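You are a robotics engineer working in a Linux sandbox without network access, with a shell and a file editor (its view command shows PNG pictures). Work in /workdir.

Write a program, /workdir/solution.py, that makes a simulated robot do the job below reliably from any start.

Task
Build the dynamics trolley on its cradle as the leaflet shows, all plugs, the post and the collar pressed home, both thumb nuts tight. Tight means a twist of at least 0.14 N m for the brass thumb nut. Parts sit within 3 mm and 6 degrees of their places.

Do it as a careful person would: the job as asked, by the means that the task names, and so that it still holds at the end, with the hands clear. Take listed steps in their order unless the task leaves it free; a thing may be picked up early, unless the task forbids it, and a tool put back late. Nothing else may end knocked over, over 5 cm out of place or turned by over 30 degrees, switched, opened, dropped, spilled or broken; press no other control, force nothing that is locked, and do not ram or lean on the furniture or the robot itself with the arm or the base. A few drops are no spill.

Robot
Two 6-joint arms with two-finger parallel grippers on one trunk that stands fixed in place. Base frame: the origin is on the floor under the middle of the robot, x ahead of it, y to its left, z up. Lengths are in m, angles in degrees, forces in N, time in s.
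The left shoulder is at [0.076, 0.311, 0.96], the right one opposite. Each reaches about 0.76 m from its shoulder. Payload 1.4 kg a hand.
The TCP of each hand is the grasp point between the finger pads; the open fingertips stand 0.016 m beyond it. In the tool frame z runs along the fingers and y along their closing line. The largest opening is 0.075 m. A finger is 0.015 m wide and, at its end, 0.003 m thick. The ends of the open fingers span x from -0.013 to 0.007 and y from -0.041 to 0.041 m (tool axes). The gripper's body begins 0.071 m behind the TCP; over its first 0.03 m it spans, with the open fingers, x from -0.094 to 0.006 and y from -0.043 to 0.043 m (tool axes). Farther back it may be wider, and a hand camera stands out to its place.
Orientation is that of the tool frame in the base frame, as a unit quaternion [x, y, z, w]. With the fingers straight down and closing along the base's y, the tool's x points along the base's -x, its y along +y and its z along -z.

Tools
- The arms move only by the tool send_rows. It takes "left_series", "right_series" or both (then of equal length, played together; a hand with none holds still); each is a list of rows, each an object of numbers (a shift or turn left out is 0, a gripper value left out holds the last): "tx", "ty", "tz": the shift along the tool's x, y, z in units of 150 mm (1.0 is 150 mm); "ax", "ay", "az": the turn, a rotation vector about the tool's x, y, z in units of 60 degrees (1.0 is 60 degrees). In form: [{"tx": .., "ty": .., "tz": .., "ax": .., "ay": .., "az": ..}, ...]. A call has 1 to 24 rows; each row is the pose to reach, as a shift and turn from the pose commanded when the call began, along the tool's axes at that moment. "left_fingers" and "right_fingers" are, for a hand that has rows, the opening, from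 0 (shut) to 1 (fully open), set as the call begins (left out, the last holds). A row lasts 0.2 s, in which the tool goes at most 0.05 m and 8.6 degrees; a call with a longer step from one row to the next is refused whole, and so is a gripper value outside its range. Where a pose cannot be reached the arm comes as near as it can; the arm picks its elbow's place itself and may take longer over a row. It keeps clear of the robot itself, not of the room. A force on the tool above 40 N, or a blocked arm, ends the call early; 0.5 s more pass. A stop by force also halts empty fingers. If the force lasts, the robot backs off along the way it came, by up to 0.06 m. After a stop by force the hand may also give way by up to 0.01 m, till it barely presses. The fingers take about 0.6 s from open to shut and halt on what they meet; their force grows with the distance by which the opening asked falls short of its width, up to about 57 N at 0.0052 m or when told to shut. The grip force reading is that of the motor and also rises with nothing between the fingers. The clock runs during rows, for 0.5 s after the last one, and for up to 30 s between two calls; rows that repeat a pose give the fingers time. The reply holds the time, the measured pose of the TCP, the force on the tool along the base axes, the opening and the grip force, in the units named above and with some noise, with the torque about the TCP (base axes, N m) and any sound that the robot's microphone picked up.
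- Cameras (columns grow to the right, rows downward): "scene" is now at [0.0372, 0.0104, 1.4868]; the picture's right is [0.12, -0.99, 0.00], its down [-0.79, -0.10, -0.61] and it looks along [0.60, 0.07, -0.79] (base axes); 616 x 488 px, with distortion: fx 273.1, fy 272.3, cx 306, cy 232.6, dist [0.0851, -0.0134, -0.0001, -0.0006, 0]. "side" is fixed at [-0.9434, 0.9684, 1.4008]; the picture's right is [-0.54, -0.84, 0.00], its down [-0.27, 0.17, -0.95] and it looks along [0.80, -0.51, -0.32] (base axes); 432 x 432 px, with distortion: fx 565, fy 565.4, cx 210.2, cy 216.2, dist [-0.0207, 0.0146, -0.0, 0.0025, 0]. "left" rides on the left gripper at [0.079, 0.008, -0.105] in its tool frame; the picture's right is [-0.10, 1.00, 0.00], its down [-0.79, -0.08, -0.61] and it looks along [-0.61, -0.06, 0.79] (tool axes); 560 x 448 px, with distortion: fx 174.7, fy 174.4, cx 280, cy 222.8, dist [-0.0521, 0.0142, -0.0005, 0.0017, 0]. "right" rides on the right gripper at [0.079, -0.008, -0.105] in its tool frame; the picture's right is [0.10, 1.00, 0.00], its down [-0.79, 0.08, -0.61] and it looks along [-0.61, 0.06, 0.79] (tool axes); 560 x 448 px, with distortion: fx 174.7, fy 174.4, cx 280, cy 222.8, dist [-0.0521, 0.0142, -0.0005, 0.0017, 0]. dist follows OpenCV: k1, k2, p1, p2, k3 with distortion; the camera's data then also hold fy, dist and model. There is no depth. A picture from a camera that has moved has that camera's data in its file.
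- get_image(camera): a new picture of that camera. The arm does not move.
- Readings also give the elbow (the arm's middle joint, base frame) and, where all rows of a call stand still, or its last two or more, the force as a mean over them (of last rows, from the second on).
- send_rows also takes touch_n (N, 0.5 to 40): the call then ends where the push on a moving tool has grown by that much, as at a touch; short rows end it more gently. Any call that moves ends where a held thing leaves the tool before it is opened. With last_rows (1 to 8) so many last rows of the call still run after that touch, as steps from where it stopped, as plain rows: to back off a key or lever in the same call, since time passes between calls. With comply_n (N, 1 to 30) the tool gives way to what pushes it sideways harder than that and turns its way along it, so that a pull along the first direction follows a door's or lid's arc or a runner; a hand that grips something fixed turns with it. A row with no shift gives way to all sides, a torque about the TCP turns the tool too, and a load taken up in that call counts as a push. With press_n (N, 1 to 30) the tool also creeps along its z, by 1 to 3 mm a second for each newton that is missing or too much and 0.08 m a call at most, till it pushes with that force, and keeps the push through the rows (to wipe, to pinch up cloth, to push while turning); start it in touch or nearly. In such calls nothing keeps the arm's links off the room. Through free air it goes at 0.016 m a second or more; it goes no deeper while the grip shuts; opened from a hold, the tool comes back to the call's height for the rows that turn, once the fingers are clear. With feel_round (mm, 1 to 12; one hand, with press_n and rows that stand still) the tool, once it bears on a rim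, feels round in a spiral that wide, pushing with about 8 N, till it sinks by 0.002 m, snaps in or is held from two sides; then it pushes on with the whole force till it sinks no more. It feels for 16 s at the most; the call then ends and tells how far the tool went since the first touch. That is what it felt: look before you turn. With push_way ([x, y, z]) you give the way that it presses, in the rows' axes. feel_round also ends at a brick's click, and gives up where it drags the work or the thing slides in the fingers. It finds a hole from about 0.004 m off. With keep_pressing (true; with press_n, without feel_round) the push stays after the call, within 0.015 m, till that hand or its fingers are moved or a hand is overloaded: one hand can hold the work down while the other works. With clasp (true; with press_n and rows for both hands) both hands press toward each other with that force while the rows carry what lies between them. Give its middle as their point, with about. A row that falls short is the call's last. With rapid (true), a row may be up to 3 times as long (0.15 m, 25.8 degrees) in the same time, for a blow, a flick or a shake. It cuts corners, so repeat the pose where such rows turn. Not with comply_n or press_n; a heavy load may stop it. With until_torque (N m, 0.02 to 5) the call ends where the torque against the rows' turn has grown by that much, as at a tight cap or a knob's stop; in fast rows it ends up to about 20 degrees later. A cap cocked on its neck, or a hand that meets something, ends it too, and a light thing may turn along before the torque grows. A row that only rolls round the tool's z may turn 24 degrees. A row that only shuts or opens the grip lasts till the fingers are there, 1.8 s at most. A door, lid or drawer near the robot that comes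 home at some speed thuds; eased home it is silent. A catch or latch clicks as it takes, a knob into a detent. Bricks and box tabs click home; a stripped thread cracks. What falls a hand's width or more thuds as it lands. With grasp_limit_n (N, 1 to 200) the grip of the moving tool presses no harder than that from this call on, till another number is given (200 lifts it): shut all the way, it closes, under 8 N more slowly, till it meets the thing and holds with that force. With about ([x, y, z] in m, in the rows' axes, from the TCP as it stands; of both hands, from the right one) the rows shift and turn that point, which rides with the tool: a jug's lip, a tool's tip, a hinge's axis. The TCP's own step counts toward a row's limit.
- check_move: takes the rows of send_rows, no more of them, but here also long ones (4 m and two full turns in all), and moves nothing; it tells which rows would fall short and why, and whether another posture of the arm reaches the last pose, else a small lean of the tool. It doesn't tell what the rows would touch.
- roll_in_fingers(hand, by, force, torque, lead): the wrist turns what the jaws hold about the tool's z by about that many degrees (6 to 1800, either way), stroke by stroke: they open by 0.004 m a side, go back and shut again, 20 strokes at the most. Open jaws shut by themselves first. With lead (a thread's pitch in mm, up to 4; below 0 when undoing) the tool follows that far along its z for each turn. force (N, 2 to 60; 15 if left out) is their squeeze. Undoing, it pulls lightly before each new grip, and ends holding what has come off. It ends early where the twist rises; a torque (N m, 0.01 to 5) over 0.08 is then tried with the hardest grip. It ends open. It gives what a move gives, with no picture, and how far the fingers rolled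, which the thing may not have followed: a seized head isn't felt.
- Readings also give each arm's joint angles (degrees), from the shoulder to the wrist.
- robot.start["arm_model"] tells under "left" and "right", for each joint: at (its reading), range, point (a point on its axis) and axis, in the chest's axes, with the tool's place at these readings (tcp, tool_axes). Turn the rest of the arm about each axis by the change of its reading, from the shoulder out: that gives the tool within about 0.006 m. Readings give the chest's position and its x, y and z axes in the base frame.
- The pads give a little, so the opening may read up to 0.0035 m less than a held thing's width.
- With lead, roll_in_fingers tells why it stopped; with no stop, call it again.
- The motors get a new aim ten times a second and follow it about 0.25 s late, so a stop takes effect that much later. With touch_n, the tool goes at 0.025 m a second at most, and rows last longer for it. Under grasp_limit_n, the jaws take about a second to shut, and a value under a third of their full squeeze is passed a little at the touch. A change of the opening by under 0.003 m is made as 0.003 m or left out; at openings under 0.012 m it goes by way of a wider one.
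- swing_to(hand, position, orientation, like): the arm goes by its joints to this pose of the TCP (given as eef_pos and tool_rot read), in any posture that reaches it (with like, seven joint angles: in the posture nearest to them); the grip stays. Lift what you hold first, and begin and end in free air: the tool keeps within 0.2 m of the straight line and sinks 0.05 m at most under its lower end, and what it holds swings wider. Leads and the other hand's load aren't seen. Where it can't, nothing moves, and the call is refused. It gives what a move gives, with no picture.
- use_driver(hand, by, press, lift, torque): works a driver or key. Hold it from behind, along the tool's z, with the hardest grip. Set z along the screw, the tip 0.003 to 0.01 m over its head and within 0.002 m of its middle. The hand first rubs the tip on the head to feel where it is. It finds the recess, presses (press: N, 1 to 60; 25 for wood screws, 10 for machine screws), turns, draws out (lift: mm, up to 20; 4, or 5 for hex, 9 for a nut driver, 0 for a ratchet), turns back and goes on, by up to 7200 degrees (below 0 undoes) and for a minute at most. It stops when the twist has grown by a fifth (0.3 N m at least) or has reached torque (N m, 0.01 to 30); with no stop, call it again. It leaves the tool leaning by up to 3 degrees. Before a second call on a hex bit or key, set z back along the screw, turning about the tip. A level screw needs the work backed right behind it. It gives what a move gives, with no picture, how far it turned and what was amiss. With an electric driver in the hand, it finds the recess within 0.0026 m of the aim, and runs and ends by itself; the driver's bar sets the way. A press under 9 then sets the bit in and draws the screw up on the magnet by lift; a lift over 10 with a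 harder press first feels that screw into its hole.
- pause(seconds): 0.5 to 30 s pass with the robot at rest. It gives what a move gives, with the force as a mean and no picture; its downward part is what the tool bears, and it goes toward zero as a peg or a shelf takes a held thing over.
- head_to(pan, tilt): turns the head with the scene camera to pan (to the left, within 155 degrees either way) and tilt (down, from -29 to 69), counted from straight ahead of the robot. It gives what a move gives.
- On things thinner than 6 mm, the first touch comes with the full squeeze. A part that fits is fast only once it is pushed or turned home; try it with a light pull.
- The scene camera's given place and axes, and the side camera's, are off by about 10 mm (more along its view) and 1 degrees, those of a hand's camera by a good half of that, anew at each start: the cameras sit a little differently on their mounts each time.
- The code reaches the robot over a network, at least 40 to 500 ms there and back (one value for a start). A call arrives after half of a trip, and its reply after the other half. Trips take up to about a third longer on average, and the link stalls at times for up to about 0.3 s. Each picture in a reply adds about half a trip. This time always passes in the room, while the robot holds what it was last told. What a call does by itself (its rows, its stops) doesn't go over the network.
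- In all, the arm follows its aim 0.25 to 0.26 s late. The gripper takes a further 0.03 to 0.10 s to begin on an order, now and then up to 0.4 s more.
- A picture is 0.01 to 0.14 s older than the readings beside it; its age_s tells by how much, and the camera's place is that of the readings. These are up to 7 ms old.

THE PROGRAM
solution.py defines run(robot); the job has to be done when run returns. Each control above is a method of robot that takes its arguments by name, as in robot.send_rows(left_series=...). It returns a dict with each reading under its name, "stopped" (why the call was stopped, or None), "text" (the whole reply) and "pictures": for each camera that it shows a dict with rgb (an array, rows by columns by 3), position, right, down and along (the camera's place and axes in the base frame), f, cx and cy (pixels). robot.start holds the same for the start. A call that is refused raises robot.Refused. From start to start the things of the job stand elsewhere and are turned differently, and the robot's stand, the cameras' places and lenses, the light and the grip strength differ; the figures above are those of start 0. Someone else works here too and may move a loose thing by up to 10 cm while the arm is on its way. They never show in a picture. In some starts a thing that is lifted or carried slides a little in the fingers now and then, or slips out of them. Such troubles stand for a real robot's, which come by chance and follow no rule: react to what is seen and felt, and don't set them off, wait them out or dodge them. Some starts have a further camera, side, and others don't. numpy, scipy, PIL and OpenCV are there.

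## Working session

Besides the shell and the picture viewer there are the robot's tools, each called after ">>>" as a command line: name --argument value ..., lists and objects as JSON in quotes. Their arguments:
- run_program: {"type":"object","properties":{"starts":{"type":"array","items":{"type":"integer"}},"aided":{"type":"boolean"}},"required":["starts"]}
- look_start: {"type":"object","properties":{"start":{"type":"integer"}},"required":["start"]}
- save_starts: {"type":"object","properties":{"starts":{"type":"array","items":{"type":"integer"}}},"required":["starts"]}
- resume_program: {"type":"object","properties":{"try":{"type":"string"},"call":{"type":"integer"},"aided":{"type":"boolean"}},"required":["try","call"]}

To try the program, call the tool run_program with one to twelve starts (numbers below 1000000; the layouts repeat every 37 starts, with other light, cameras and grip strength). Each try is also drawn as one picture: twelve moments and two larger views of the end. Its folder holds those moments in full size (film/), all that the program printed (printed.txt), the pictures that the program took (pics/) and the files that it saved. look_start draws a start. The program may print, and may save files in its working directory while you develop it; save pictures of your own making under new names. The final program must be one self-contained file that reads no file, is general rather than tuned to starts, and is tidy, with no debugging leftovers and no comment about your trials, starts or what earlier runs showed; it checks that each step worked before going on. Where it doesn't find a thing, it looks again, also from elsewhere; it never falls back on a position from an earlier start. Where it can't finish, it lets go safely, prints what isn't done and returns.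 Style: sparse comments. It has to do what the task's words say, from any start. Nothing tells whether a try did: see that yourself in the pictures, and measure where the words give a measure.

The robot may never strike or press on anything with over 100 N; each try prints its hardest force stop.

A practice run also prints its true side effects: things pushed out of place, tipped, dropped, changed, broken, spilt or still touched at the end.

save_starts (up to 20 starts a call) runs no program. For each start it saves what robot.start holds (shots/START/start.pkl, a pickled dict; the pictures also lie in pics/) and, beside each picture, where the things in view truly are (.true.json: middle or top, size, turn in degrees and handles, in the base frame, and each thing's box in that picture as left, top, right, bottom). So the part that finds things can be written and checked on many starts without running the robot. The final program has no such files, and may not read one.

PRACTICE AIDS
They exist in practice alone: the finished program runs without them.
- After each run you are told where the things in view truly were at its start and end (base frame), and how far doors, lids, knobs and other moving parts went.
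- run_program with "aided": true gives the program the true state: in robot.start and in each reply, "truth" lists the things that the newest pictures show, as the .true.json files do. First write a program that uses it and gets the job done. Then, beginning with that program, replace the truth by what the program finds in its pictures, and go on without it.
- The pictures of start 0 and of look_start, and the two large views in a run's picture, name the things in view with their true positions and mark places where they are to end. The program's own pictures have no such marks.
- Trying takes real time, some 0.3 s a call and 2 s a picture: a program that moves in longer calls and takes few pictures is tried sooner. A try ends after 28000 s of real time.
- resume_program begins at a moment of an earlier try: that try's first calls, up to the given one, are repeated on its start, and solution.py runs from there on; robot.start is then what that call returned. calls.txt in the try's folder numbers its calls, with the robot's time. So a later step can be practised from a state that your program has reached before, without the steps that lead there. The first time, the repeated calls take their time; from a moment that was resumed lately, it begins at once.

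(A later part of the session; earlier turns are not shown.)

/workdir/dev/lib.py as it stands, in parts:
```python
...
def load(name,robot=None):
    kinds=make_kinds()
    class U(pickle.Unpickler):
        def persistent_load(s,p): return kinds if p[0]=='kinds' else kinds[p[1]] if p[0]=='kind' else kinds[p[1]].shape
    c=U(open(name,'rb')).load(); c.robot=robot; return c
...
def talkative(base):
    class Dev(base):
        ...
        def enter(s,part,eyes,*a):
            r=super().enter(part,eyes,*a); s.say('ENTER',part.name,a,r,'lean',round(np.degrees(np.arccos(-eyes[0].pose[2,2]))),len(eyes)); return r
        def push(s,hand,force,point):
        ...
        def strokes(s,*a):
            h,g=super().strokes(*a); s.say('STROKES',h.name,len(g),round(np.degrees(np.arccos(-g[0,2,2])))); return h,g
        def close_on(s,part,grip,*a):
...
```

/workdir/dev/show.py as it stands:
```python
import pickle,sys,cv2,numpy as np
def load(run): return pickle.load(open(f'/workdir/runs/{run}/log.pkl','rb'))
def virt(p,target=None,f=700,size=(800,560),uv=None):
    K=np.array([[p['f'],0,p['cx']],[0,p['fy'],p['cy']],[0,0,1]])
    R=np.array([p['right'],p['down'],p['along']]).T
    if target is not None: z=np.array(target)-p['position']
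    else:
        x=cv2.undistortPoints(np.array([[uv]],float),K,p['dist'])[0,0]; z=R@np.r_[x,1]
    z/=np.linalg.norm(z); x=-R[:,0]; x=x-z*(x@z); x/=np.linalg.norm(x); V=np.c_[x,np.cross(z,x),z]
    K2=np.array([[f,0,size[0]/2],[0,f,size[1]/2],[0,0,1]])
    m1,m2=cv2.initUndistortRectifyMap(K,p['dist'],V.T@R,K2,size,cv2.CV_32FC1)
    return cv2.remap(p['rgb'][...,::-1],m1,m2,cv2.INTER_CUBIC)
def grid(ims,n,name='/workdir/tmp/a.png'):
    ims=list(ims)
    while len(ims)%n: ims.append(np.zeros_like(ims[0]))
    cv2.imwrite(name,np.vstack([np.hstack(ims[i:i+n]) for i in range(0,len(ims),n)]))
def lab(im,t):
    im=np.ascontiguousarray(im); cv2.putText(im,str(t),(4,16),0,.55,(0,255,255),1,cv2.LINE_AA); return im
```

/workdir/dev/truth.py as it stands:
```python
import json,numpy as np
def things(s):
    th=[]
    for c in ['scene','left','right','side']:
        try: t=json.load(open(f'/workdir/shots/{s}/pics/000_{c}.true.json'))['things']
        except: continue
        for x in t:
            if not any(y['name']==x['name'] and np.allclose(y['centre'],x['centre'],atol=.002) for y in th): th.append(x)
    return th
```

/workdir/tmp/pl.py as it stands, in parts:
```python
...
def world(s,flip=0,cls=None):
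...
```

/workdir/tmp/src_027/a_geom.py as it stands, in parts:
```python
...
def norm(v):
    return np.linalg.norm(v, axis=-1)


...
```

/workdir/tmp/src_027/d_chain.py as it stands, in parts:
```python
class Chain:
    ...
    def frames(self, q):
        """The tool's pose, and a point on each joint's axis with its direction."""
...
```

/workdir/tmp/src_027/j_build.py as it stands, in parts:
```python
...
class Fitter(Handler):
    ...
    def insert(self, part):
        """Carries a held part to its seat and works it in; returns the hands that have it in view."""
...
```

```bash
cd /workdir && for s in 0 33 9 6 16 21; do echo "=== $s"; grep -E 'TROUBLE|TRUTH|inspect' runs/027_start$s/log.txt | cut -c1-230 | head -22; done
```

```text
=== 0
#15 28s   TRUTH axle keeper [-49 75 -15] [0.313, 0.451, 0.749] 100.0 90
#15 28s   TRUTH axle keeper [17 -76 -15] [0.379, 0.3, 0.749] 6.0 90
#138 268s inspect keeper [317.0 448.0 758.0] True [312.7 451.2 748.3][61.6 77.9 77.1]
#232 417s inspect keeper [377.0 292.0 758.0] True [380.6 302.8 748.5][89.6 5.8 4.0]
#412 673s TROUBLE Trouble the tow eye does not go in insert242<bring34<fit90
#513 794s TROUBLE Trouble the tow eye does not go in insert242<bring34<fit90
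=== 33
#15 35s   TRUTH axle keeper [77 -58 -15] [0.58, 0.121, 0.749] 31.0 90
#28 66s TROUBLE Trouble the left arm has no free way travel204<insert232<bring34<fit90
#206 379s TROUBLE Trouble the left arm cannot reach slide157<enter275<insert235<bring34<fit90
#372 707s inspect keeper [581.0 118.0 758.0] True [580.6 123.6 748.2][87.5 25.4 24.3]
#943 1917s TROUBLE Trouble the right fingers missed the nut shut41<take_hold61<tighten64<<lambda>98
#1067 2145s TROUBLE Trouble the right arm fell short send132<push261<press336<push_home312<insert235<bring34<fit90
#1095 2204s   TRUTH brass thumb nut [-9 -1 5] [0.58, -0.103, 0.822] -133.0 11
#1095 2204s   TRUTH mass post [-10 -0 5] [0.577, -0.053, 0.843] -121.0 12
#1101 2224s   TRUTH wheel set [-34 2 10] [0.556, 0.04, 0.796] -86.0 56
#1101 2224s   TRUTH ballast block [-20 2 7] [0.57, -0.048, 0.795] 99.0 1
#1101 2224s   TRUTH trolley deck [-19 3 6] [0.571, -0.048, 0.818] -81.0 1
#1101 2224s   TRUTH brass thumb nut [-28 2 7] [0.562, 0.004, 0.825] -159.0 1
#1101 2224s   TRUTH axle keeper [-34 2 10] [0.556, 0.04, 0.801] -81.0 3
#1101 2224s   TRUTH brass thumb nut [-10 3 6] [0.579, -0.099, 0.823] -124.0 1
#1101 2224s   TRUTH mass post [-6 -5 5] [0.586, -0.059, 0.87] -53.0 9
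#1102 2224s   TRUTH brass thumb nut [-28 2 7] [0.562, 0.004, 0.825] -159.0 1
#1102 2224s   TRUTH brass thumb nut [-10 3 6] [0.579, -0.099, 0.823] -124.0 1
#1104 2229s   TRUTH brass thumb nut [-28 2 7] [0.562, 0.004, 0.825] -159.0 1
#1104 2229s   TRUTH brass thumb nut [-10 3 6] [0.579, -0.099, 0.823] -124.0 1
#1105 2229s   TRUTH brass thumb nut [-28 2 7] [0.562, 0.004, 0.825] -159.0 1
#1105 2229s   TRUTH brass thumb nut [-10 3 6] [0.579, -0.099, 0.823] -124.0 1
#1117 2251s TROUBLE Trouble the right arm fell short send132<push261<press336<push_home312<insert235<bring34<fit90
=== 9
#15 31s   TRUTH axle keeper [13 -57 -14] [0.431, 0.163, 0.749] 175.0 90
#142 287s   TRUTH red buffer [-9 -3 1] [0.593, -0.376, 0.766] -83.0 0
#212 411s inspect keeper [434.0 169.0 758.0] True [433.5 163.2 748.4][7.3 125.8 124.9]
#225 439s TROUBLE Trouble the hands cannot meet at the keeper hand_over116<bring33<fit90
#295 575s TROUBLE Trouble the right arm cannot reach slide157<enter275<insert235<bring34<fit90
#337 639s TROUBLE Trouble the tow eye cannot be set in with this grip insert230<bring34<fit90
#1164 2141s TROUBLE Trouble the post does not go in insert242<bring34<fit90
#1262 2280s TROUBLE Trouble the post does not go in insert242<bring34<fit90
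#1272 2304s   TRUTH mass post [-5 -29 -23] [0.398, -0.149, 0.746] -26.0 90
#1280 2325s   TRUTH mass post [2 -18 -13] [0.398, -0.149, 0.746] -26.0 90
#1287 2336s TROUBLE Trouble the right fingers missed the post shut41<close_on55<grasp71<bring31<fit90
#1302 2369s TROUBLE Trouble the right fingers missed the post shut41<close_on55<grasp71<bring31<fit90
#1319 2406s TROUBLE Trouble the right fingers missed the post shut41<close_on55<grasp71<bring31<fit90
#1325 2417s   TRUTH mass post [-8 -3 -12] [0.398, -0.149, 0.746] -26.0 90
#1327 2422s   TRUTH mass post [-12 -12 -1] [0.398, -0.149, 0.746] -26.0 90
#1341 2450s TROUBLE Trouble the left fingers missed the post shut41<close_on55<grasp71<bring31<fit90
=== 6
#15 27s   TRUTH axle keeper [9 227 -15] [0.403, 0.508, 0.749] -149.0 90
#15 27s   TRUTH axle keeper [95 -60 -15] [0.549, 0.221, 0.749] -167.0 90
#101 171s TROUBLE Trouble the ballast cannot be set in with this grip insert230<bring34<fit90
#106 183s   TRUTH ballast block [-7 -6 -8] [0.366, -0.014, 0.915] -95.0 42
#141 214s TROUBLE Trouble the left fingers missed the ballast shut41<close_on55<hand_over128<bring33<fit90
#210 328s inspect keeper [548.0 226.0 758.0] True [552.7 221.6 749.1][11.5 -122.3 -119.7]
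#309 475s inspect keeper [398.0 511.0 758.0] True [407.0 508.5 748.0][29.4 -110.0 -110.6]
#318 487s TROUBLE Trouble the left fingers do not get to the keeper close_on54<grasp71<bring31<fit90
#647 924s TROUBLE Trouble the nut is not home confirm395<fit92
#670 964s TROUBLE Trouble the left arm stopped: stopped in row 5 (left hand): the held thing left the tool; the commanded pose is now the measured one send129<follow143<travel205<insert232<bring34<fit90
#682 985s inspect nut [608.0 112.0 758.0] False [0.0 -0.0 -1260.0][-0.0 -0.0 0.0]
#689 996s TROUBLE Trouble the nut was not found search245<refind258<bring22<fit90
#698 1012s inspect nut [605.0 112.0 758.0] False [0.0 -0.0 -1260.1][-0.0 -0.0 0.0]
#703 1023s inspect nut [401.0 -353.0 758.0] False [0.0 -0.0 -1260.1][-0.0 -0.0 0.0]
#711 1038s TROUBLE Trouble the nut was not found search245<refind258<bring22<fit90
#720 1055s inspect nut [605.0 112.0 758.0] False [0.0 -0.0 -1260.2][-0.0 -0.0 0.0]
#725 1066s inspect nut [404.0 -353.0 758.0] False [0.0 -0.0 -1260.2][-0.0 -0.0 0.0]
#733 1081s TROUBLE Trouble the nut was not found search245<refind258<bring22<fit90
#742 1097s inspect nut [605.0 112.0 758.0] False [0.0 -0.0 -1260.2][-0.0 -0.0 0.0]
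#749 1108s TROUBLE Trouble the nut was not found search245<refind258<bring22<fit90
=== 16
#303 407s TROUBLE Trouble the ballast does not go in insert242<bring34<fit90
#397 549s TROUBLE Trouble the left arm is held up follow147<travel205<insert232<bring34<fit90
#544 748s TROUBLE Trouble the left arm cannot reach slide157<insert239<bring34<fit90
=== 21
#15 34s   TRUTH wheel set [-10 1 0] [0.479, 0.347, 0.785] -96.0 2
#15 34s   TRUTH ballast block [-10 1 -0] [0.587, 0.32, 0.772] -96.0 0
#15 34s   TRUTH trolley deck [-10 1 -1] [0.645, 0.254, 0.779] -96.0 0
#15 34s   TRUTH brass mass [-9 -1 0] [0.545, -0.368, 0.776] 177.0 0
#15 34s   TRUTH timing card [-9 -1 -1] [0.68, -0.375, 0.789] -93.0 0
#15 34s   TRUTH axle keeper [-73 11 -15] [0.371, 0.202, 0.749] -114.0 90
#15 34s   TRUTH axle keeper [-10 2 -0] [0.493, 0.186, 0.764] -96.0 0
#15 34s   TRUTH mass post [-10 -1 -1] [0.465, -0.449, 0.778] 177.0 0
#15 34s   TRUTH grip collar [-9 -1 -1] [0.468, -0.399, 0.769] 177.0 0
#15 34s   TRUTH card clip [-9 -1 -0] [0.619, -0.287, 0.773] -93.0 0
#15 34s   TRUTH red buffer [-9 -1 -0] [0.611, -0.446, 0.766] -93.0 0
#18 48s   TRUTH red mass [-9 -3 -1] [0.541, -0.448, 0.777] 177.0 0
#20 50s   TRUTH brass thumb nut [-9 -3 -0] [0.471, -0.344, 0.769] 177.0 0
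#104 185s TROUBLE Trouble the left arm cannot reach slide157<enter275<insert235<bring34<fit90
#195 349s TROUBLE LinAlgError SVD did not converge _raise_linalgerror_svd_nonconvergence172<svd1862<scipy.spatial.transform._rotation.Rotation.from_matrix1159<rotvec36<settle227<enter278<insert235<bring34<fit90
#230 416s TROUBLE Trouble the left arm cannot reach slide157<enter275<insert235<bring34<fit90
#272 470s TROUBLE Trouble the keeper cannot be set in with this grip insert230<bring34<fit90
#346 605s inspect keeper [365.0 202.0 758.0] True [373.2 200.2 748.8][57.4 -87.5 -87.2]
#359 631s TROUBLE Trouble the right fingers do not get to the keeper close_on54<grasp71<bring31<fit90
#476 842s TROUBLE Trouble the right arm stopped: stopped in row 6 (right hand): the held thing left the tool; the commanded pose is now the measured one send129<follow143<travel205<insert232<bring34<fit90
#488 866s inspect buffer [587.0 -488.0 758.0] True [575.7 -479.3 779.5][-162.1 75.0 1.9]
#620 1057s TROUBLE Trouble the buffer does not go in insert242<bring34<fit90
```

```bash
cd /workdir && sed -i 's/np.arccos(-g\[0,2,2\])/np.arccos(np.clip(-g[0,2,2],-1,1))/; s/np.arccos(-eyes\[0\].pose\[2,2\])/np.arccos(np.clip(-eyes[0].pose[2,2],-1,1))/' dev/lib.py; cat dev/lg.sh; for s in 14 30 16; do echo "=== $s"; tail -32 runs/027_start$s/log.txt | cut -c1-220 | grep -v '^  ' | head -40; done
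```

```text
#!/bin/bash
# lg.sh RUN FROM TO
awk -v a=$2 -v b=$3 '/^#/{n=substr($1,2)+0} n>=a&&n<=b' /workdir/runs/$1/log.txt | grep -v -E 'TEXT stops so far: [0-9]+ \[|^  File|^    ' | sed -E 's/^(#[0-9]+) [0-9]+s +/\1 /; s/ local  doubt.*//; s/ doubt.*//; s/the commanded pose is now the measured one//; s/-?\b0\.0([] ])/0\1/g' | cut -c1-170
=== 14
#8 15s   look l board 0.76
#10 19s   look l cradle 0.74
#13 29s   look r board 0.73
#15 33s   look r cradle 0.67
#16 39s surveyed
#16 39s PLAN wheel set 2.6 [('l', 7, 10)] 8s
#18 47s   look l board 0.79 wheel set 0.67
#20 49s   look l board 0.81 wheel set 0.68
#27 60s   closed 7.2/7.4 [-0.9 -0.6 -1.4][0.3 0.6 -0.0]
#28 60s   look l board 0.80 wheel set 0.67
#35 80s   locate lr 0.64 moved [-0.2 -0.8 -0.5][-0.2 0.0 -1.1] T[-3.2 -1.0 0.7]/29 
#38 84s   locate lr 0.54 moved [-0.4 0.1 0.0][-0.0 0.5 -0.3] T[-1.6 -1.0 0.1]/29 
#38 84s TROUBLE LinAlgError SVD did not converge _raise_linalgerror_svd_nonconvergence172<svd1862<scipy.spatial.transform._rotation.Rotation.from_matrix1159<rotvec36<settle227<enter278<insert235<bring34<fit90
Fitting the wheel set, attempt 1: SVD did not converge.
Fitting the wheel set, attempt 2: the left arm cannot reach.
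Fitting the wheel set, attempt 3: the left arm cannot reach.
Fitting the wheel set, attempt 4: the left arm cannot reach.
Fitting the wheel set, attempt 5: the left arm cannot reach.
Fitting the wheel set, attempt 6: the left arm cannot reach.
Traceback (most recent call last):
lib.Trouble: fitting the wheel set failed
=== 30
#509 760s   closed 17.3/17.4 [0.1 0.0 -1.1][-0.3 0.4 0.2]
#510 760s   look r board 0.75 tow eye 0.77
#515 772s   locate rl 0.75 moved [0.0 -0.2 -0.1][2.2 0.1 -0.2] T? 
#518 774s   locate rl 0.56 moved [0.3 -0.0 -0.0][0.9 -0.8 0.2] T? 
#522 780s   closed 17.3/17.4 [0.6 0.2 -1.9][0.1 -0.2 -0.2]
#523 780s   look r tow eye 0.84 tow eye 0.84
#524 780s   look l tow eye 0.53 tow eye 0.53
#528 784s   locate lr 0.59 moved [-0.1 -4.8 6.2][22.3 -1.8 -0.2] T? 
#534 802s   locate lr 0.56 moved [-0.2 2.5 -7.5][-25.2 1.5 0.9] T? 
#537 805s   locate lr 0.44 moved [0.3 29.6 6.9][-42.0 0.1 0.5] T? 
#538 808s    TEXT right hand out of reach, approached as far as the arm can: row 5 (row 5: joint 4, 5 at its end (1 is at the shoulder); short by 0.008 m and 8.0 degrees) [-1.7 0.3 1.1]
#538 808s   closed 24.2/17.4 [33.3 9.5 -58.9][-11.5 -21.4 -2.3]
#538 808s TROUBLE Trouble the right arm fell short send132<jog248<settle239<close_on51<hand_over128<bring33<fit90
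Fitting the tow eye, attempt 1: the right arm fell short.
Fitting the tow eye, attempt 2: the right arm cannot reach.
Fitting the tow eye, attempt 3: the right arm cannot reach.
Fitting the tow eye, attempt 4: the right arm cannot reach.
Fitting the tow eye, attempt 5: the right arm cannot reach.
Fitting the tow eye, attempt 6: the right arm cannot reach.
Traceback (most recent call last):
lib.Trouble: fitting the tow eye failed
=== 16
#523 724s   ready [8.0 -1.7 32.0]2 T[8.4 -0.7 32.7]/5 F[2 0 -1]
#524 725s   sunk [0.8 -3.1 7.4]2 T[2.4 -1.7 9.7]/2 F[-7 1 3]
#526 728s   pushed False [0.8 -2.7 9.2]3 T[2.4 -0.7 10.7]/3 F[6 -2 1]
#534 736s   felt True 8 [7.2 -7.9 2.3]10 T[10.4 -3.7 4.7]/9 F[0 2 2]
#534 736s ENTER keeper (0, 2.5) True lean 39 2
#535 738s   press [0 -0 -11] [6.4 -5.9 -5.2]9 T[10.4 -3.7 3.7]/9 F[-3 1 15] [-3 1 15]
#536 739s   press [0 -0 -15] [5.5 -5.6 -8.9]9 T[10.4 -3.7 3.7]/9 F[1 1 24] [1 1 24]
#537 740s   press [0 -0 -19] [6.4 -4.8 -12.8]10 T[10.4 -3.7 3.7]/9 F[-1 -0 27] [-1 -0 27]
#538 741s   press [0 -0 -22] [6.2 -4.1 -17.0]10 T[11.4 -3.7 2.7]/9 F[-0 1 30] [-0 1 30]
#539 742s   press [3 -1 -25] [8.5 -4.2 -18.1]10 T[11.4 -3.7 2.7]/8 F[-2 2 34] [-2 2 34]
#543 746s   locate lr 0.59 moved [0.1 0.1 0.4][0.1 -0.9 0.1] T[-0.2 1.9 0.4]/9 
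#543 746s HOME keeper False False [11.6 -5.8 3.5]12 T[11.5 -3.5 3.8]/9 F[-1 1 1]
#544 748s TROUBLE Trouble the left arm cannot reach slide157<insert239<bring34<fit90
Fitting the keeper, attempt 1: the left arm cannot reach.
Fitting the keeper, attempt 2: the left arm cannot reach.
Fitting the keeper, attempt 3: the left arm cannot reach.
Fitting the keeper, attempt 4: the left arm cannot reach.
Fitting the keeper, attempt 5: the left arm cannot reach.
Fitting the keeper, attempt 6: the left arm cannot reach.
Traceback (most recent call last):
lib.Trouble: fitting the keeper failed
```

```bash
cd /workdir && cat > tmp/t.py <<'E'
import sys; sys.path.insert(0,'/workdir/tmp')
from pl import *
c=world(14); h=c.hands[0]; ch=h.chain
print(np.degrees(ch.limits)); print(ch.points, ch.wrist, ch.tool)
for j2 in (0,5,10,13,15,18,22,25,30,35,38,40,45,50,60):
    q=np.radians([0,40,j2,0,90,0]); p=ch.frames(q)[1]; print(j2,norm(p[3]-p[1]).round(1))
E
python3 tmp/t.py; bash dev/lg.sh 027_start16 395 535 | grep -v 'look ' | head -120
```

```text
[[-148.   64.]
 [ -88.  118.]
 [   2.  175.]
 [ -88.   88.]
 [   2.  178.]
 [-118.  118.]]
[[  60.    300.    919.1 ]
 [  80.    299.93  960.  ]
 [  80.02  300.   1223.98]
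 [ 324.98  300.04 1284.  ]
 [ 398.96  300.01 1323.56]
 [ 434.28  300.01 1283.96]] [ 398.96  300.01 1283.96] [[   0.     -0.      1.    565.29]
 [  -0.      1.      0.    300.07]
 [  -1.     -0.      0.   1240.06]
 [   0.      0.      0.      1.  ]]
0 512.5
5 514.7
10 515.9
13 516.2
15 516.2
18 515.8
22 514.9
25 513.7
30 511.0
35 507.4
38 504.7
40 502.7
45 497.1
50 490.6
60 474.8
#397 FOLLOW [42.9 67.8 41.7 27.3 122.1 35.9] [0.4 1.7 -0.1 1.8 -0.2 0.3]
#397 TROUBLE Trouble the left arm is held up follow147<travel205<insert232<bring34<fit90
Fitting the keeper, attempt 1: the left arm is held up.
#401 PLAN keeper 3.7 [('l', 40, 48)] 0s
#406 locate lr 0.59 moved [-0.1 -1.3 0.1][-0.5 -1.1 0.9] T[-1.4 0.8 0.7]/1 
#409 locate lr 0.52 moved [-0.1 0.2 0.1][-0.3 0.1 0.1] T[-1.7 1.3 0.3]/2 
#415 settle 1.90 in 6
#415 ready [2.4 -2.2 18.7]1 T[0.5 -1.5 16.9]/2 F[-0 -1 -1]
#416 sunk [1.5 -1.7 9.5]1 T[0.5 -1.5 9.9]/2 F[-5 5 3]
#418 pushed False [3.1 -3.8 15.5]1 T[2.5 -2.5 14.9]/2 F[-5 5 -0]
#422 felt True 4 [6.7 -0.6 2.3]1 T[8.5 3.5 2.9]/2 F[-3 5 1]
#422 ENTER keeper (0, 2.5) True lean 52 2
#423 press [0 -0 -11] [5.0 2.0 -6.5]0 T[8.5 3.5 0.9]/3 F[-1 0 15] [-1 0 15]
#424 press [0 -0 -15] [2.9 2.9 -11.3]1 T[8.5 3.5 0.9]/3 F[-1 0 23] [-1 0 23]
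#425 press [4 -3 -19] [2.6 1.7 -13.9]1 T[8.5 3.5 0.9]/2 F[-3 1 25] [-3 1 25]
#429 locate lr 0.38 moved [0 1.1 0.4][1.3 0 0] T[-1.7 1.3 0]/2 
#429 HOME keeper False False [11.5 2.3 0.9]2 T[9.7 3.5 0.9]/2 F[4 -4 1]
#432 sunk [13.3 1.9 17.0]3 T[10.7 2.5 14.9]/2 F[-1 -0 -2]
#434 locate lr 0.53 moved [0 -0.3 -0.2][-2.0 0.4 0.1] T[-1.7 0.4 0.8]/2 
#437 locate lr 0.58 moved [0 -0.4 0][-0.1 -0.3 0.3] T[-1.6 0.6 0.5]/2 
#442 ready [-0.3 0.6 17.5]1 T[-0.9 0.7 18.8]/2 F[-2 2 -2]
#443 sunk [-1.0 0.8 7.6]0 T[-0.9 1.7 9.8]/2 F[-6 6 2]
#445 pushed False [1.2 0.8 12.2]1 T[1.1 0.7 13.8]/2 F[-5 4 -0]
#453 felt False 8 [2.1 -5.6 8.7]2 T[3.1 -3.3 9.8]/3 F[-5 4 3]
#455 pushed False [3.5 -4.5 10.0]2 T[3.1 -3.3 9.8]/3 F[4 -4 3]
#455 ENTER keeper (2.5, 5.5) False lean 54 2
#457 sunk [5.7 -5.9 21.5]3 T[4.1 -5.3 19.8]/4 F[2 -3 -2]
#459 locate lr 0.63 moved [-0.1 -0.3 -0.1][-1.7 0.3 0.2] T[-0.8 0.7 0.3]/4 
#462 locate lr 0.58 moved [-0.1 -0.1 0.1][0.4 -0.1 0.5] T[-1.3 0.1 0.3]/4 
#468 ready [-0.6 0 14.8]1 T[-1.0 0.7 16.8]/4 F[-1 0 0]
#469 sunk [-2.7 1.2 6.1]1 T[-2.0 1.7 8.8]/3 F[-5 3 4]
#469 ENTER keeper (1.5, 3.5) True lean 54 2
#471 press [0 -0 -11] [-6.5 0.4 -3.6]1 T[-2.0 1.7 5.8]/3 F[0 -2 16] [0 -2 16]
#472 press [0 -0 -15] [-9.1 1.0 -9.2]1 T[-2.0 0.7 4.8]/4 F[-3 3 21] [-3 3 21]
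#473 press [4 -3 -19] [-9.0 0.2 -13.0]1 T[-2.0 0.7 1.8]/4 F[-2 0 24] [-2 0 24]
#477 locate lr 0.42 moved [0 0.6 0.1][2.3 -0.3 0.2] T[-1.4 0.7 -0.1]/3 
#477 HOME keeper True False [-0.5 0.1 1.8]3 T[-2.0 0.7 1.8]/3 F[-3 3 -0]
#481 locate lr 0.54 moved [-0.3 -0.2 0.1][-1.3 -0.8 -0.6] T[-1.5 0.6 -0.2]/2 
#481 REVIEW keeper 0.54 [-0.7 0.4 1.9]2 T[-2.3 1.1 1.7]/2
#481 POKE keeper
#488 TEXT heard: snap [-0.4 0.1 16.4]
#488 press [0 0 -11] [-0.9 0.1 1.9]2 T[-0.9 1.2 1.7]/3 [-0 0 16]
#493 DONE 3 keeper
#493 PLAN keeper 3.4 [('l', 17, 30)] 0s
#504 settle 2.39 in 4
#505 closed 17.0/17.2 [0.9 0.2 -1.6][0.2 -0.1 0]
#514 locate lr 0.66 moved [0.3 0.1 1.7][1.4 0.3 2.0] T[0.3 1.6 0.8]/1 
#517 locate lr 0.67 moved [0 0.1 0.3][0.3 0 0.5] T[1.2 1.1 0.3]/3 
#523 settle 8.88 in 6
#523 ready [8.0 -1.7 32.0]2 T[8.4 -0.7 32.7]/5 F[2 0 -1]
#524 sunk [0.8 -3.1 7.4]2 T[2.4 -1.7 9.7]/2 F[-7 1 3]
#526 pushed False [0.8 -2.7 9.2]3 T[2.4 -0.7 10.7]/3 F[6 -2 1]
#534 felt True 8 [7.2 -7.9 2.3]10 T[10.4 -3.7 4.7]/9 F[0 2 2]
#534 ENTER keeper (0, 2.5) True lean 39 2
#535 press [0 -0 -11] [6.4 -5.9 -5.2]9 T[10.4 -3.7 3.7]/9 F[-3 1 15] [-3 1 15]
```

```bash
cd /workdir && cat tmp/held.py; python3 tmp/held.py 027_start16 414 423; python3 tmp/held.py 027_start16 515 535
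```

```text
import sys; sys.path.insert(0,'/workdir/dev')
from lib import *
def joints(run,a,b):
    d=glob.glob(f'/workdir/runs/{run}')[0]
    st,log=pickle.load(open(d+'/log.pkl','rb'))
    class R: start=st
    c=Cell(R)
    cmd={}; sc=np.repeat([150,np.pi/3],3)
    for n,name,k,r in log:
        if n>b: break
        if name=='get_image': continue
        for h in c.hands:
            q0=h.q; h.read(r)
            if name=='swing_to' and k['hand']==h.name:
                T=at(*np.array(k['position'])*1000); T[:3,:3]=Rotation.from_quat(k['orientation']).as_matrix(); cmd[h.name]=T
                if n>=a: print(n,'swing',h.name,fmt(np.degrees(h.chain.solve(T)-h.q),2))
            if h.name+'_series' in k and h.name in cmd:
                rows=k[h.name+'_series']; Ts=[cmd[h.name]@step(np.array([w.get(x,0) for x in ('tx','ty','tz','ax','ay','az')])*sc) for w in rows]; cmd[h.name]=Ts[-1]
                if n>=a:
                    print(n,h.name[0],len(rows),f"t{r['time_s']:.1f}",'q',fmt(np.degrees(h.q),1),'dq',fmt(np.degrees(h.q-q0),1),'aim-q',fmt(np.degrees(h.chain.solve(Ts[-1])-h.q),2),'F',fmt(h.force),f'{h.opening:.1f}',r.get('heard',''))
                    print('    ',[l for l in r['text'].split('\n') if l.strip() and not l.startswith(('time_s','left_','right_','chest','head'))])
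            if r['stopped']: cmd[h.name]=h.chain.pose(h.q)
joints(sys.argv[1],int(sys.argv[2]),int(sys.argv[3]))
414 l 2 t572.1 q [43.0 68.6 43.2 23.9 122.0 34.8] dq [-0.1 0.4 -0.9 -0.0 0.3 -0.0] aim-q [-0.04 -0.37 -0.54 -0.60 0.99 0.02] F [-4.5 4.0 -0.6] 38.9 
     ["left joints allow a turn about the tool's z of: [40.0, -80.0]"]
415 l 2 t573.1 q [43.0 68.6 42.8 23.9 121.7 34.8] dq [0.0 0.0 -0.4 0.0 -0.3 0.0] aim-q [-0.04 -0.38 -0.16 -0.62 0.07 0.01] F [-0.4 -0.7 -1.1] 38.9 
     ["left joints allow a turn about the tool's z of: [40.0, -80.0]"]
416 l 3 t574.4 q [43.0 69.7 42.6 23.6 121.8 34.8] dq [0.1 1.1 -0.2 -0.3 0.1 0.0] aim-q [-0.09 1.86 0.05 -0.29 -0.07 0.01] F [-5.0 4.6 2.6] 38.9 
     ["left joints allow a turn about the tool's z of: [30.0, -80.0]"]
417 l 3 t575.7 q [43.1 70.0 42.5 23.7 121.4 34.7] dq [0.1 0.3 -0.1 0.1 -0.4 -0.1] aim-q [-0.14 4.65 2.67 5.66 -2.42 0.09] F [-0.2 -0.4 10.0] 38.9 
     ["left joints allow a turn about the tool's z of: [150.0, -80.0]"]
418 l 4 t577.1 q [43.1 69.5 41.9 23.9 121.8 34.8] dq [-0.0 -0.5 -0.7 0.2 0.4 0.1] aim-q [-0.04 0.16 0.54 -0.42 -0.39 -0.10] F [-5.3 4.8 -0.5] 38.9 
     ["left joints allow a turn about the tool's z of: [30.0, -80.0]"]
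419 l 2 t578.1 q [42.5 70.5 41.2 23.8 121.9 34.8] dq [-0.6 1.0 -0.7 -0.2 0.1 -0.0] aim-q [-0.41 1.11 0.61 -1.24 -0.09 0.01] F [-6.2 5.5 2.5] 38.9 
     ["left joints allow a turn about the tool's z of: [30.0, -80.0]"]
420 l 2 t579.2 q [43.0 70.7 41.0 23.4 122.2 34.8] dq [0.5 0.2 -0.2 -0.4 0.3 0.0] aim-q [0.51 1.92 0.08 -1.18 -0.25 -0.01] F [-4.6 4.9 2.1] 38.9 
     ["left joints allow a turn about the tool's z of: [30.0, -80.0]"]
421 l 2 t580.2 q [42.4 70.9 41.2 22.9 122.2 34.7] dq [-0.7 0.2 0.3 -0.5 0.1 -0.1] aim-q [-0.20 1.90 -0.37 0.30 -0.04 0.11] F [-0.3 0.0 1.5] 38.9 
     ["left joints allow a turn about the tool's z of: [30.0, -80.0]"]
422 l 2 t581.3 q [42.7 71.3 41.4 22.7 122.2 34.8] dq [0.4 0.4 0.2 -0.2 -0.0 0.1] aim-q [0.76 1.69 -0.29 -0.03 0.05 -0.07] F [-3.0 5.0 1.4] 38.9 
     ["left joints allow a turn about the tool's z of: [30.0, -80.0]"]
423 l 7 t583.3 q [42.7 71.7 42.5 21.8 122.4 34.4] dq [0.0 0.4 1.0 -0.9 0.2 -0.4] aim-q [-0.09 7.34 3.25 10.83 -4.74 0.30] F [-1.1 0.1 14.8] 38.9 
     ["left joints allow a turn about the tool's z of: [150.0, -80.0]"]
515 l 4 t715.7 q [9.4 71.4 37.1 63.7 61.2 103.5] dq [-0.1 0.6 2.2 -3.0 -0.2 -2.9] aim-q [-0.20 1.78 -0.74 -0.25 -1.13 -0.94] F [-3.9 0.6 1.7] 17.0 
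     ["left joints allow a turn about the tool's z of: [10.0, -10.0]"]
518 l 2 t717.9 q [9.4 72.0 37.0 63.0 61.3 102.9] dq [-0.0 0.5 -0.1 -0.7 0.1 -0.6] aim-q [-0.19 1.24 -0.22 0.38 -0.06 -0.70] F [-5.1 0.5 1.5] 17.0 
     ["left joints allow a turn about the tool's z of: [10.0, -10.0]"]
519 l 2 t719.1 q [9.4 71.7 36.7 63.5 61.3 102.8] dq [-0.0 -0.3 -0.3 0.5 -0.0 -0.1] aim-q [-0.14 -2.33 0.08 -0.28 -0.25 -0.61] F [-1.3 0.0 -2.3] 17.0 
     ["left joints allow a turn about the tool's z of: [10.0, -10.0]"]
520 l 2 t720.2 q [9.4 71.4 36.2 63.6 61.0 102.8] dq [0.0 -0.3 -0.5 0.1 -0.3 -0.0] aim-q [-0.16 -2.07 0.59 -0.41 -0.15 -0.60] F [1.4 -0.6 -0.9] 17.0 
     ["left joints allow a turn about the tool's z of: [10.0, -10.0]"]
521 l 3 t721.4 q [9.3 71.5 35.7 63.7 61.2 102.7] dq [-0.1 0.1 -0.5 0.1 0.2 -0.1] aim-q [-0.10 -0.18 0.76 -0.46 -0.27 -0.50] F [-4.3 -0.3 -0.3] 17.0 
     ["left joints allow a turn about the tool's z of: [10.0, -10.0]"]
522 l 2 t722.5 q [9.3 74.0 33.2 64.8 60.8 102.6] dq [-0.0 2.5 -2.5 1.1 -0.4 -0.1] aim-q [-0.07 -2.55 3.90 -1.57 -0.05 -0.42] F [2.1 -0.5 -0.7] 17.0 
     ["left joints allow a turn about the tool's z of: [10.0, -10.0]"]
523 l 2 t723.8 q [9.3 73.6 29.1 68.1 60.8 102.6] dq [0.0 -0.4 -4.1 3.4 -0.0 -0.0] aim-q [-0.11 -2.66 4.39 -1.80 -0.02 -0.04] F [2.1 0.1 -0.8] 17.0 
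     ["left joints allow a turn about the tool's z of: [0.0, -10.0]"]
524 l 3 t725.0 q [9.3 76.7 28.6 68.1 59.5 102.6] dq [-0.1 3.1 -0.5 -0.1 -1.2 0.0] aim-q [-0.05 1.50 1.32 -0.79 1.20 -0.05] F [-7.3 0.9 2.6] 17.0 
     ["left joints allow a turn about the tool's z of: [0.0, -10.0]"]
525 l 3 t726.3 q [9.0 76.2 30.8 66.7 58.7 102.6] dq [-0.3 -0.6 2.2 -1.4 -0.9 0.0] aim-q [0.14 5.06 0.07 2.85 6.37 -0.11] F [-5.1 0.7 9.5] 17.0 
     ["left joints allow a turn about the tool's z of: [10.0, -10.0]"]
526 l 3 t727.8 q [8.8 75.0 32.5 65.4 57.9 102.6] dq [-0.2 -1.1 1.7 -1.3 -0.8 -0.0] aim-q [0.08 0.84 -1.76 1.17 0.63 0.01] F [5.9 -1.6 1.0] 17.0 
     ["left joints allow a turn about the tool's z of: [10.0, -10.0]"]
527 l 2 t728.8 q [8.1 75.2 33.3 64.6 56.1 102.5] dq [-0.7 0.1 0.8 -0.8 -1.7 -0.0] aim-q [-0.49 2.10 -0.89 -0.09 1.59 0.01] F [-1.2 -1.1 3.2] 17.0 
     ["left joints allow a turn about the tool's z of: [10.0, -10.0]"]
528 l 2 t729.9 q [8.3 75.3 33.7 64.2 55.1 102.6] dq [0.2 0.1 0.3 -0.4 -1.0 0.1] aim-q [0.75 2.15 -0.40 -0.48 0.88 -0.09] F [4.3 1.0 5.1] 17.0 
     ["left joints allow a turn about the tool's z of: [10.0, -10.0]"]
529 l 2 t730.9 q [7.6 75.4 33.8 64.0 54.3 102.6] dq [-0.7 0.2 0.1 -0.2 -0.8 -0.0] aim-q [-0.70 2.09 -0.16 -1.16 0.68 0.00] F [-3.7 -0.1 2.8] 17.0 
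     ["left joints allow a turn about the tool's z of: [10.0, -10.0]"]
530 l 2 t732.0 q [8.0 75.6 33.6 64.0 54.1 102.6] dq [0.4 0.1 -0.2 0.0 -0.2 0.0] aim-q [0.64 2.14 0.11 -1.13 -0.00 -0.03] F [-4.5 2.6 4.5] 17.0 
     ["left joints allow a turn about the tool's z of: [10.0, -10.0]"]
531 l 2 t733.0 q [7.3 76.1 32.9 63.7 53.3 102.6] dq [-0.7 0.6 -0.7 -0.3 -0.8 0.0] aim-q [-0.75 1.70 0.64 -1.28 0.64 -0.06] F [-0.1 -0.7 2.0] 17.0 
     ["left joints allow a turn about the tool's z of: [10.0, -10.0]"]
532 l 2 t734.0 q [7.7 76.2 33.0 63.5 53.1 102.6] dq [0.4 0.1 0.1 -0.2 -0.2 0.0] aim-q [0.72 2.19 -0.14 0.02 0.05 -0.06] F [-7.0 3.0 3.7] 17.0 
     ["left joints allow a turn about the tool's z of: [0.0, -10.0]"]
533 l 2 t735.1 q [7.1 77.6 30.6 64.5 52.0 102.6] dq [-0.7 1.4 -2.4 1.0 -1.1 -0.1] aim-q [-0.74 0.80 2.36 -1.11 0.92 0.03] F [-0.6 0.8 3.0] 17.0 
     ["left joints allow a turn about the tool's z of: [0.0, -10.0]"]
534 l 2 t736.2 q [7.8 79.9 27.5 65.0 51.8 102.8] dq [0.7 2.3 -3.1 0.5 -0.2 0.3] aim-q [0.46 -0.05 3.04 -0.60 0.05 -0.28] F [0.2 2.3 1.9] 17.0 
     ["left joints allow a turn about the tool's z of: [0.0, -10.0]"]
535 l 4 t737.6 q [7.7 82.0 24.7 66.5 52.1 102.9] dq [-0.1 2.1 -2.8 1.5 0.3 0.1] aim-q [-0.00 4.81 6.24 0.83 10.23 -0.24] F [-3.4 0.6 15.2] 17.0 
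     ["left joints allow a turn about the tool's z of: [0.0, -10.0]"]
```

```bash
cd /workdir && python3 tmp/held.py 027_start16 493 516 | grep -v '^  '; cat > tmp/t.py <<'E'
import sys; sys.path.insert(0,'/workdir/dev')
from lib import *
st,log=pickle.load(open('runs/027_start16/log.pkl','rb'))
for n,name,k,r in log:
    if n in (521,522,523): print(n,k,'\n',r['text'])
E
python3 tmp/t.py
```

```text
493 r 19 t676.3 q [-28.9 8.4 95.7 75.9 90.1 -28.9] dq [-51.4 -46.6 40.6 35.8 -4.0 -33.9] aim-q [-0.09 -0.69 0.18 0.65 -0.70 -0.48] F [3.4 -1.4 2.1] 25.2 
494 l 17 t680.8 q [20.7 44.8 88.0 54.2 118.8 -66.4] dq [49.7 36.6 -7.2 -22.1 29.2 -37.5] aim-q [-0.09 1.53 -1.42 0.08 0.97 -0.95] F [-3.4 1.5 0.6] 34.0 
496 l 4 t682.6 q [20.5 48.6 89.0 50.7 119.0 -66.8] dq [-0.2 3.7 1.0 -3.5 0.2 -0.4] aim-q [-0.45 1.17 0.35 -0.81 1.08 -1.00] F [0.3 -0.1 0.8] 34.0 
498 l 2 t684.0 q [20.3 48.6 89.2 50.5 119.1 -67.1] dq [-0.2 0.0 0.1 -0.2 0.1 -0.3] aim-q [-0.44 1.16 0.21 -0.09 0.02 -0.74] F [0.8 -0.3 1.4] 34.0 
499 l 2 t685.1 q [20.3 48.5 89.2 50.1 119.2 -67.2] dq [0.0 -0.1 0.0 -0.4 0.1 -0.1] aim-q [-0.45 -0.19 0.17 -0.54 0.04 -0.63] F [-0.7 0.3 0.6] 34.0 
500 l 4 t686.5 q [20.3 50.8 89.6 47.3 119.2 -66.9] dq [0.0 2.3 0.4 -2.8 -0.0 0.3] aim-q [-0.48 1.05 0.42 -0.30 -0.13 0.66] F [-0.4 -0.8 1.5] 34.0 
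501 l 2 t687.5 q [20.2 50.7 89.5 47.4 119.2 -66.8] dq [-0.1 -0.1 -0.0 0.1 0.0 0.1] aim-q [-0.36 -0.39 0.44 -0.02 0.05 0.55] F [1.7 -0.8 -0.4] 34.0 
502 l 2 t688.7 q [20.0 50.4 89.6 47.3 118.8 -66.8] dq [-0.2 -0.4 0.0 -0.0 -0.4 0.0] aim-q [-0.11 -0.12 0.40 0.02 0.18 0.53] F [1.9 -1.7 -1.2] 34.0 
503 l 2 t689.8 q [20.2 50.4 89.8 47.4 119.0 -66.9] dq [0.3 0.0 0.2 0.1 0.2 -0.1] aim-q [0.15 -0.14 0.23 -0.04 -0.01 -0.01] F [-1.4 0.7 0.1] 34.0 
504 l 2 t690.8 q [20.3 50.4 89.1 47.4 119.0 -67.1] dq [0.0 -0.0 -0.6 0.0 0.0 -0.2] aim-q [0.12 -0.14 0.29 -0.06 -0.03 0.07] F [-1.0 0.7 0.5] 34.0 
505 l 2 t691.9 q [20.2 50.4 89.1 48.1 119.0 -67.0] dq [-0.0 -0.0 -0.0 0.7 -0.0 0.1] aim-q [-0.09 -0.12 -0.14 -0.76 -0.02 -0.13] F [-1.1 0.7 0.3] 17.0 
507 l 7 t694.2 q [20.2 46.2 88.3 52.7 119.0 -67.0] dq [-0.1 -4.1 -0.8 4.6 -0.0 0.0] aim-q [-0.05 -1.45 -1.04 0.83 -0.03 -0.17] F [0.7 1.1 -2.2] 17.0 
508 l 24 t699.9 q [-20.3 22.2 80.7 75.6 83.9 -0.2] dq [-40.5 -24.0 -7.6 22.9 -35.1 66.8] aim-q [0.04 1.48 -1.66 -0.29 -0.86 1.61] F [-4.6 -1.3 -1.7] 17.0 
509 l 21 t704.9 q [9.6 71.3 34.0 67.6 61.4 106.3] dq [29.9 49.1 -46.7 -7.9 -22.5 106.5] aim-q [0.03 -1.75 0.18 -0.92 -1.05 0.65] F [9.7 -0.4 -0.8] 17.0 
510 r 1 t705.9 q [-29.0 8.2 96.0 76.0 89.8 -29.3] dq [-0.1 -0.0 0.0 -0.0 -0.2 -0.3] aim-q [0.03 -0.54 -0.11 0.58 -0.42 -0.06] F [1.8 -1.2 0.6] 12.9 
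511 r 24 t711.8 q [39.7 46.4 100.0 -35.1 131.5 72.1] dq [68.7 38.2 3.9 -111.1 41.7 101.4] aim-q [-0.11 0.77 1.04 -2.32 0.77 0.77] F [-0.3 -0.3 1.2] 12.9 
512 r 3 t713.1 q [39.9 52.0 100.4 -41.6 132.0 72.5] dq [0.2 5.6 0.5 -6.5 0.5 0.4] aim-q [-0.29 1.27 0.41 -1.89 0.24 0.33] F [-0.1 -0.4 2.3] 12.9 
515 l 4 t715.7 q [9.4 71.4 37.1 63.7 61.2 103.5] dq [-0.1 0.6 2.2 -3.0 -0.2 -2.9] aim-q [-0.20 1.78 -0.74 -0.25 -1.13 -0.94] F [-3.9 0.6 1.7] 17.0 
521 {'left_series': [{'tx': -0.10635777635456937, 'ty': 0.05722326308477022, 'tz': 0.1399225370251467, 'ax': -0.038803659024933705, 'ay': -0.02244613788847702, 'az': -0.023422508733731844}, {'tx': -0.21244811154723797, 'ty': 0.1229372517020776, 'tz': 0.27583213818777796, 'ax': -0.07794057447099025, 'ay': -0.04494603675026751, 'az': -0.04623091706423412}, {'tx': -0.06404302799570512, 'ty': 0.029423070845628747, 'tz': 0.09776482159489205, 'ax': -0.024120771533178893, 'ay': -0.0070620734554457335, 'az': -0.013965174531646252}]} 
 time_s: 721.4
left_eef_pos: [0.5967, 0.0925, 0.8332]
left_tool_rot: [0.689, -0.677, 0.202, 0.163]
left_ft_force: [-4.3, -0.3, -0.3]
left_ft_torque: [-0.03, -0.01, 0.05]
left_opening: 0.017
left_grasp_force: 58.3
left_joint angles: [9.3, 71.5, 0.0, 35.7, 63.7, 61.2, 102.7]
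left_elbow: [0.3271, 0.2561, 1.0441]
right_eef_pos: [0.5722, 0.0238, 0.8402]
right_tool_rot: [0.412, 0.679, 0.277, 0.54]
right_ft_force: [-0.4, -0.8, 2.0]
right_ft_torque: [-0.07, 0.07, 0.02]
right_opening: 0.0129
right_grasp_force: 0.1
right_joint angles: [39.9, 52.1, 0.0, 100.4, -41.8, 132.1, 72.6]
right_elbow: [0.235, -0.153, 1.1218]
left joints allow a turn about the tool's z of: [10.0, -10.0]
chest position: [-0.0, 0.0, 0.9601]
chest axes: [[1.0, 0.0, 0.0], [0.0, 1.0, 0.0], [0.0, 0.0, 1.0]]
head pan, tilt: [0.0, 52.0]
522 {'left_series': [{'tx': -0.0732538575070862, 'ty': 0.07722531703346097, 'tz': 0.15136569940403735, 'ax': -0.05462671612238865, 'ay': 0.01833101060094024, 'az': -0.028534956877638268}, {'tx': -0.012511770955556282, 'ty': 0.019060481219154705, 'tz': 0.020630612665537076, 'ax': -0.01109672112225876, 'ay': 0.0009682013517849289, 'az': -0.005939179861751632}]} 
 time_s: 722.5
left_eef_pos: [0.5962, 0.0919, 0.8226]
left_tool_rot: [0.69, -0.675, 0.197, 0.171]
left_ft_force: [2.1, -0.5, -0.7]
left_ft_torque: [-0.01, 0.01, 0.04]
left_opening: 0.017
left_grasp_force: 58.0
left_joint angles: [9.3, 74.0, 0.0, 33.2, 64.8, 60.8, 102.6]
left_elbow: [0.3301, 0.2558, 1.033]
right_eef_pos: [0.5722, 0.0237, 0.8401]
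right_tool_rot: [0.412, 0.679, 0.277, 0.54]
right_ft_force: [-1.2, -0.2, 2.1]
right_ft_torque: [-0.08, 0.08, 0.04]
right_opening: 0.0129
right_grasp_force: 0.1
right_joint angles: [39.9, 52.1, 0.0, 100.4, -41.8, 132.1, 72.6]
right_elbow: [0.235, -0.153, 1.1218]
left joints allow a turn about the tool's z of: [10.0, -10.0]
chest position: [-0.0, 0.0, 0.9601]
chest axes: [[1.0, 0.0, 0.0], [0.0, 1.0, 0.0], [0.0, 0.0, 1.0]]
head pan, tilt: [0.0, 52.0]
523 {'left_series': [{'tx': 0.03907685739958424, 'ty': 0.018084913441542387, 'tz': -0.07355349975552826, 'ax': -0.010501907604393533, 'ay': -0.0021974233192296596, 'az': 0.0066395636301811115}, {'tx': 0.07401835058583818, 'ty': -0.02935545557364018, 'tz': -0.11871046810571594, 'ax': 0.013980366416392324, 'ay': 0.0030660761096198276, 'az': 0.002307329672056762}]} 
 time_s: 723.8
left_eef_pos: [0.5996, 0.0909, 0.8452]
left_tool_rot: [0.687, -0.677, 0.205, 0.166]
left_ft_force: [2.1, 0.1, -0.8]
left_ft_torque: [0.05, -0.02, -0.05]
left_opening: 0.017
left_grasp_force: 57.8
left_joint angles: [9.4, 73.6, 0.0, 29.1, 68.1, 60.8, 102.6]
left_elbow: [0.33, 0.256, 1.0351]
right_eef_pos: [0.5722, 0.0237, 0.8399]
right_tool_rot: [0.412, 0.679, 0.277, 0.54]
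right_ft_force: [-0.4, -0.8, 2.3]
right_ft_torque: [-0.08, 0.08, 0.06]
right_opening: 0.0129
right_grasp_force: 0.2
right_joint angles: [39.9, 52.1, 0.0, 100.4, -41.8, 132.1, 72.6]
right_elbow: [0.235, -0.153, 1.1218]
left joints allow a turn about the tool's z of: [0.0, -10.0]
chest position: [-0.0, 0.0, 0.9601]
chest axes: [[1.0, 0.0, 0.0], [0.0, 1.0, 0.0], [0.0, 0.0, 1.0]]
head pan, tilt: [0.0, 52.0]
```

```bash
cd /workdir && grep -n 'DONE 9' runs/027_start{9,21,33,0}/log.txt; a=$(grep 'DONE 9' runs/027_start9/log.txt | sed 's/#//; s/ .*//'); bash dev/lg.sh 027_start9 $a 1170 | grep -v 'look ' | head -70
```

```text
runs/027_start9/log.txt:326:#1044 1962s DONE 9 nut
runs/027_start21/log.txt:486:#1511 2587s DONE 9 nut
runs/027_start33/log.txt:328:#1031 2074s DONE 9 nut
runs/027_start0/log.txt:344:#1076 1873s DONE 9 nut
#1044 DONE 9 nut
#1044 PLAN post 3.0 [('r', 11, 40)] 1s
#1054 closed 10.8/11.2 [-1.0 0.5 0.1][-0.2 -0.2 -0.1]
#1062 locate rl 0.55 moved [-0.9 -0.5 0.6][-0.7 3.4 0.3] T[-1.7 1.4 -0.4]/2 
#1065 locate rl 0.46 moved [-0.1 0 -0.2][-0.4 0.7 -0.2] T[-2.1 0.9 0.2]/5 
#1071 settle 2.20 in 6
#1071 ready [0.4 0.1 15.0]0 T[0.4 0 16.5]/5 F[3 2 -0]
#1072 sunk [-1.3 -0.1 10.0]1 T[-0.6 0 13.5]/5 F[-3 -1 3]
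#1074 pushed False [-0.8 -0.3 11.5]1 T[-0.6 0 13.5]/5 F[-2 -0 0]
#1082 felt False 8 [-1.6 7.4 10.5]1 T[-0.6 6.0 14.5]/4 F[-6 -4 2]
#1084 pushed False [-1.4 7.1 12.0]1 T[-1.6 8.0 14.5]/4 F[-4 -2 -1]
#1084 ENTER post (0, 2.5) False lean 43 2
#1086 sunk [1.4 7.0 25.7]1 T[0.4 8.0 25.5]/5 F[4 2 -0]
#1088 locate rl 0.50 moved [-0.2 -0.1 0.3][-0.9 0.3 -0.1] T[-2.0 0.6 0.6]/5 
#1091 locate rl 0.54 moved [-0.1 -0.2 0][0.1 0.4 -0.1] T[-2.3 0.7 0]/5 
#1097 ready [-1.6 -0.6 18.5]0 T[-1.6 -1.1 19.5]/6 F[2 1 0]
#1098 sunk [-3.1 -1.5 10.7]1 T[-2.6 -1.1 14.5]/5 F[-3 -3 3]
#1100 pushed False [-3.7 -0.8 11.7]1 T[-2.6 -1.1 14.5]/5 F[-5 -3 -1]
#1108 felt False 8 [-0.7 6.5 10.6]0 T[1.4 3.9 14.5]/6 F[-4 -2 3]
#1110 pushed False [0.1 5.1 12.2]0 T[1.4 3.9 14.5]/6 F[-3 -2 -1]
#1110 ENTER post (2.5, 5.5) False lean 44 2
#1112 sunk [1.4 4.6 16.9]1 T[1.4 4.9 16.5]/6 F[1 -0 -2]
#1114 locate rl 0.51 moved [0 0.3 0.2][-0.5 0.5 -0.1] T[-2.1 0.9 0.7]/6 
#1117 locate rl 0.50 moved [0 -0.3 -0.2][0.1 0.2 0] T[-1.8 0.8 0.4]/6 
#1123 settle 1.01 in 6
#1123 ready [0.4 0.2 20.8]0 T[0.5 0.8 21.5]/6 F[-1 -1 -1]
#1124 sunk [-0.3 0.4 10.6]1 T[0.5 0.8 13.5]/6 F[-4 -3 3]
#1126 pushed False [-0.3 1.2 11.8]1 T[0.5 0.8 13.5]/6 F[-3 -2 2]
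#1134 felt False 8 [4.1 2.5 10.7]1 T[6.5 -1.2 14.5]/7 F[-5 -4 3]
#1136 pushed False [5.1 1.3 12.1]1 T[7.5 -0.2 14.5]/7 F[-3 -3 -0]
#1136 ENTER post (1.5, 3.5) False lean 45 2
#1138 sunk [6.2 1.7 19.0]1 T[7.5 -0.2 18.5]/7 F[2 1 -2]
#1140 locate rl 0.56 moved [-0.1 0.2 0][-0.5 -0.1 0] T[-2.2 0.7 0.6]/7 
#1143 locate rl 0.54 moved [0 -0.1 -0.3][-0.1 0.3 0] T[-2.6 0.5 0.9]/7 
#1149 settle 2.06 in 6
#1149 ready [-0.7 -0.3 20.6]1 T[-1.5 0.8 22.5]/7 F[-1 -1 -0]
#1150 sunk [-1.7 -0.1 10.0]0 T[-1.5 0.8 13.5]/6 F[-6 -3 1]
#1152 pushed False [-1.0 -0.8 11.1]0 T[-1.5 0.8 13.5]/6 F[-4 -2 -1]
#1160 felt False 8 [4.8 7.0 10.2]2 T[5.5 5.8 14.5]/8 F[-6 -4 2]
#1162 pushed False [6.3 5.2 12.0]2 T[5.5 5.8 14.5]/8 F[-4 -4 -0]
#1162 ENTER post (3.5, 7.5) False lean 47 2
#1164 sunk [8.7 6.0 24.5]3 T[6.5 6.8 24.5]/8 F[3 2 -2]
#1164 TROUBLE Trouble the post does not go in insert242<bring34<fit90
Fitting the post, attempt 1: the post does not go in.
#1168 PLAN post 1.9 [('r', 11, 48)] 0s
```

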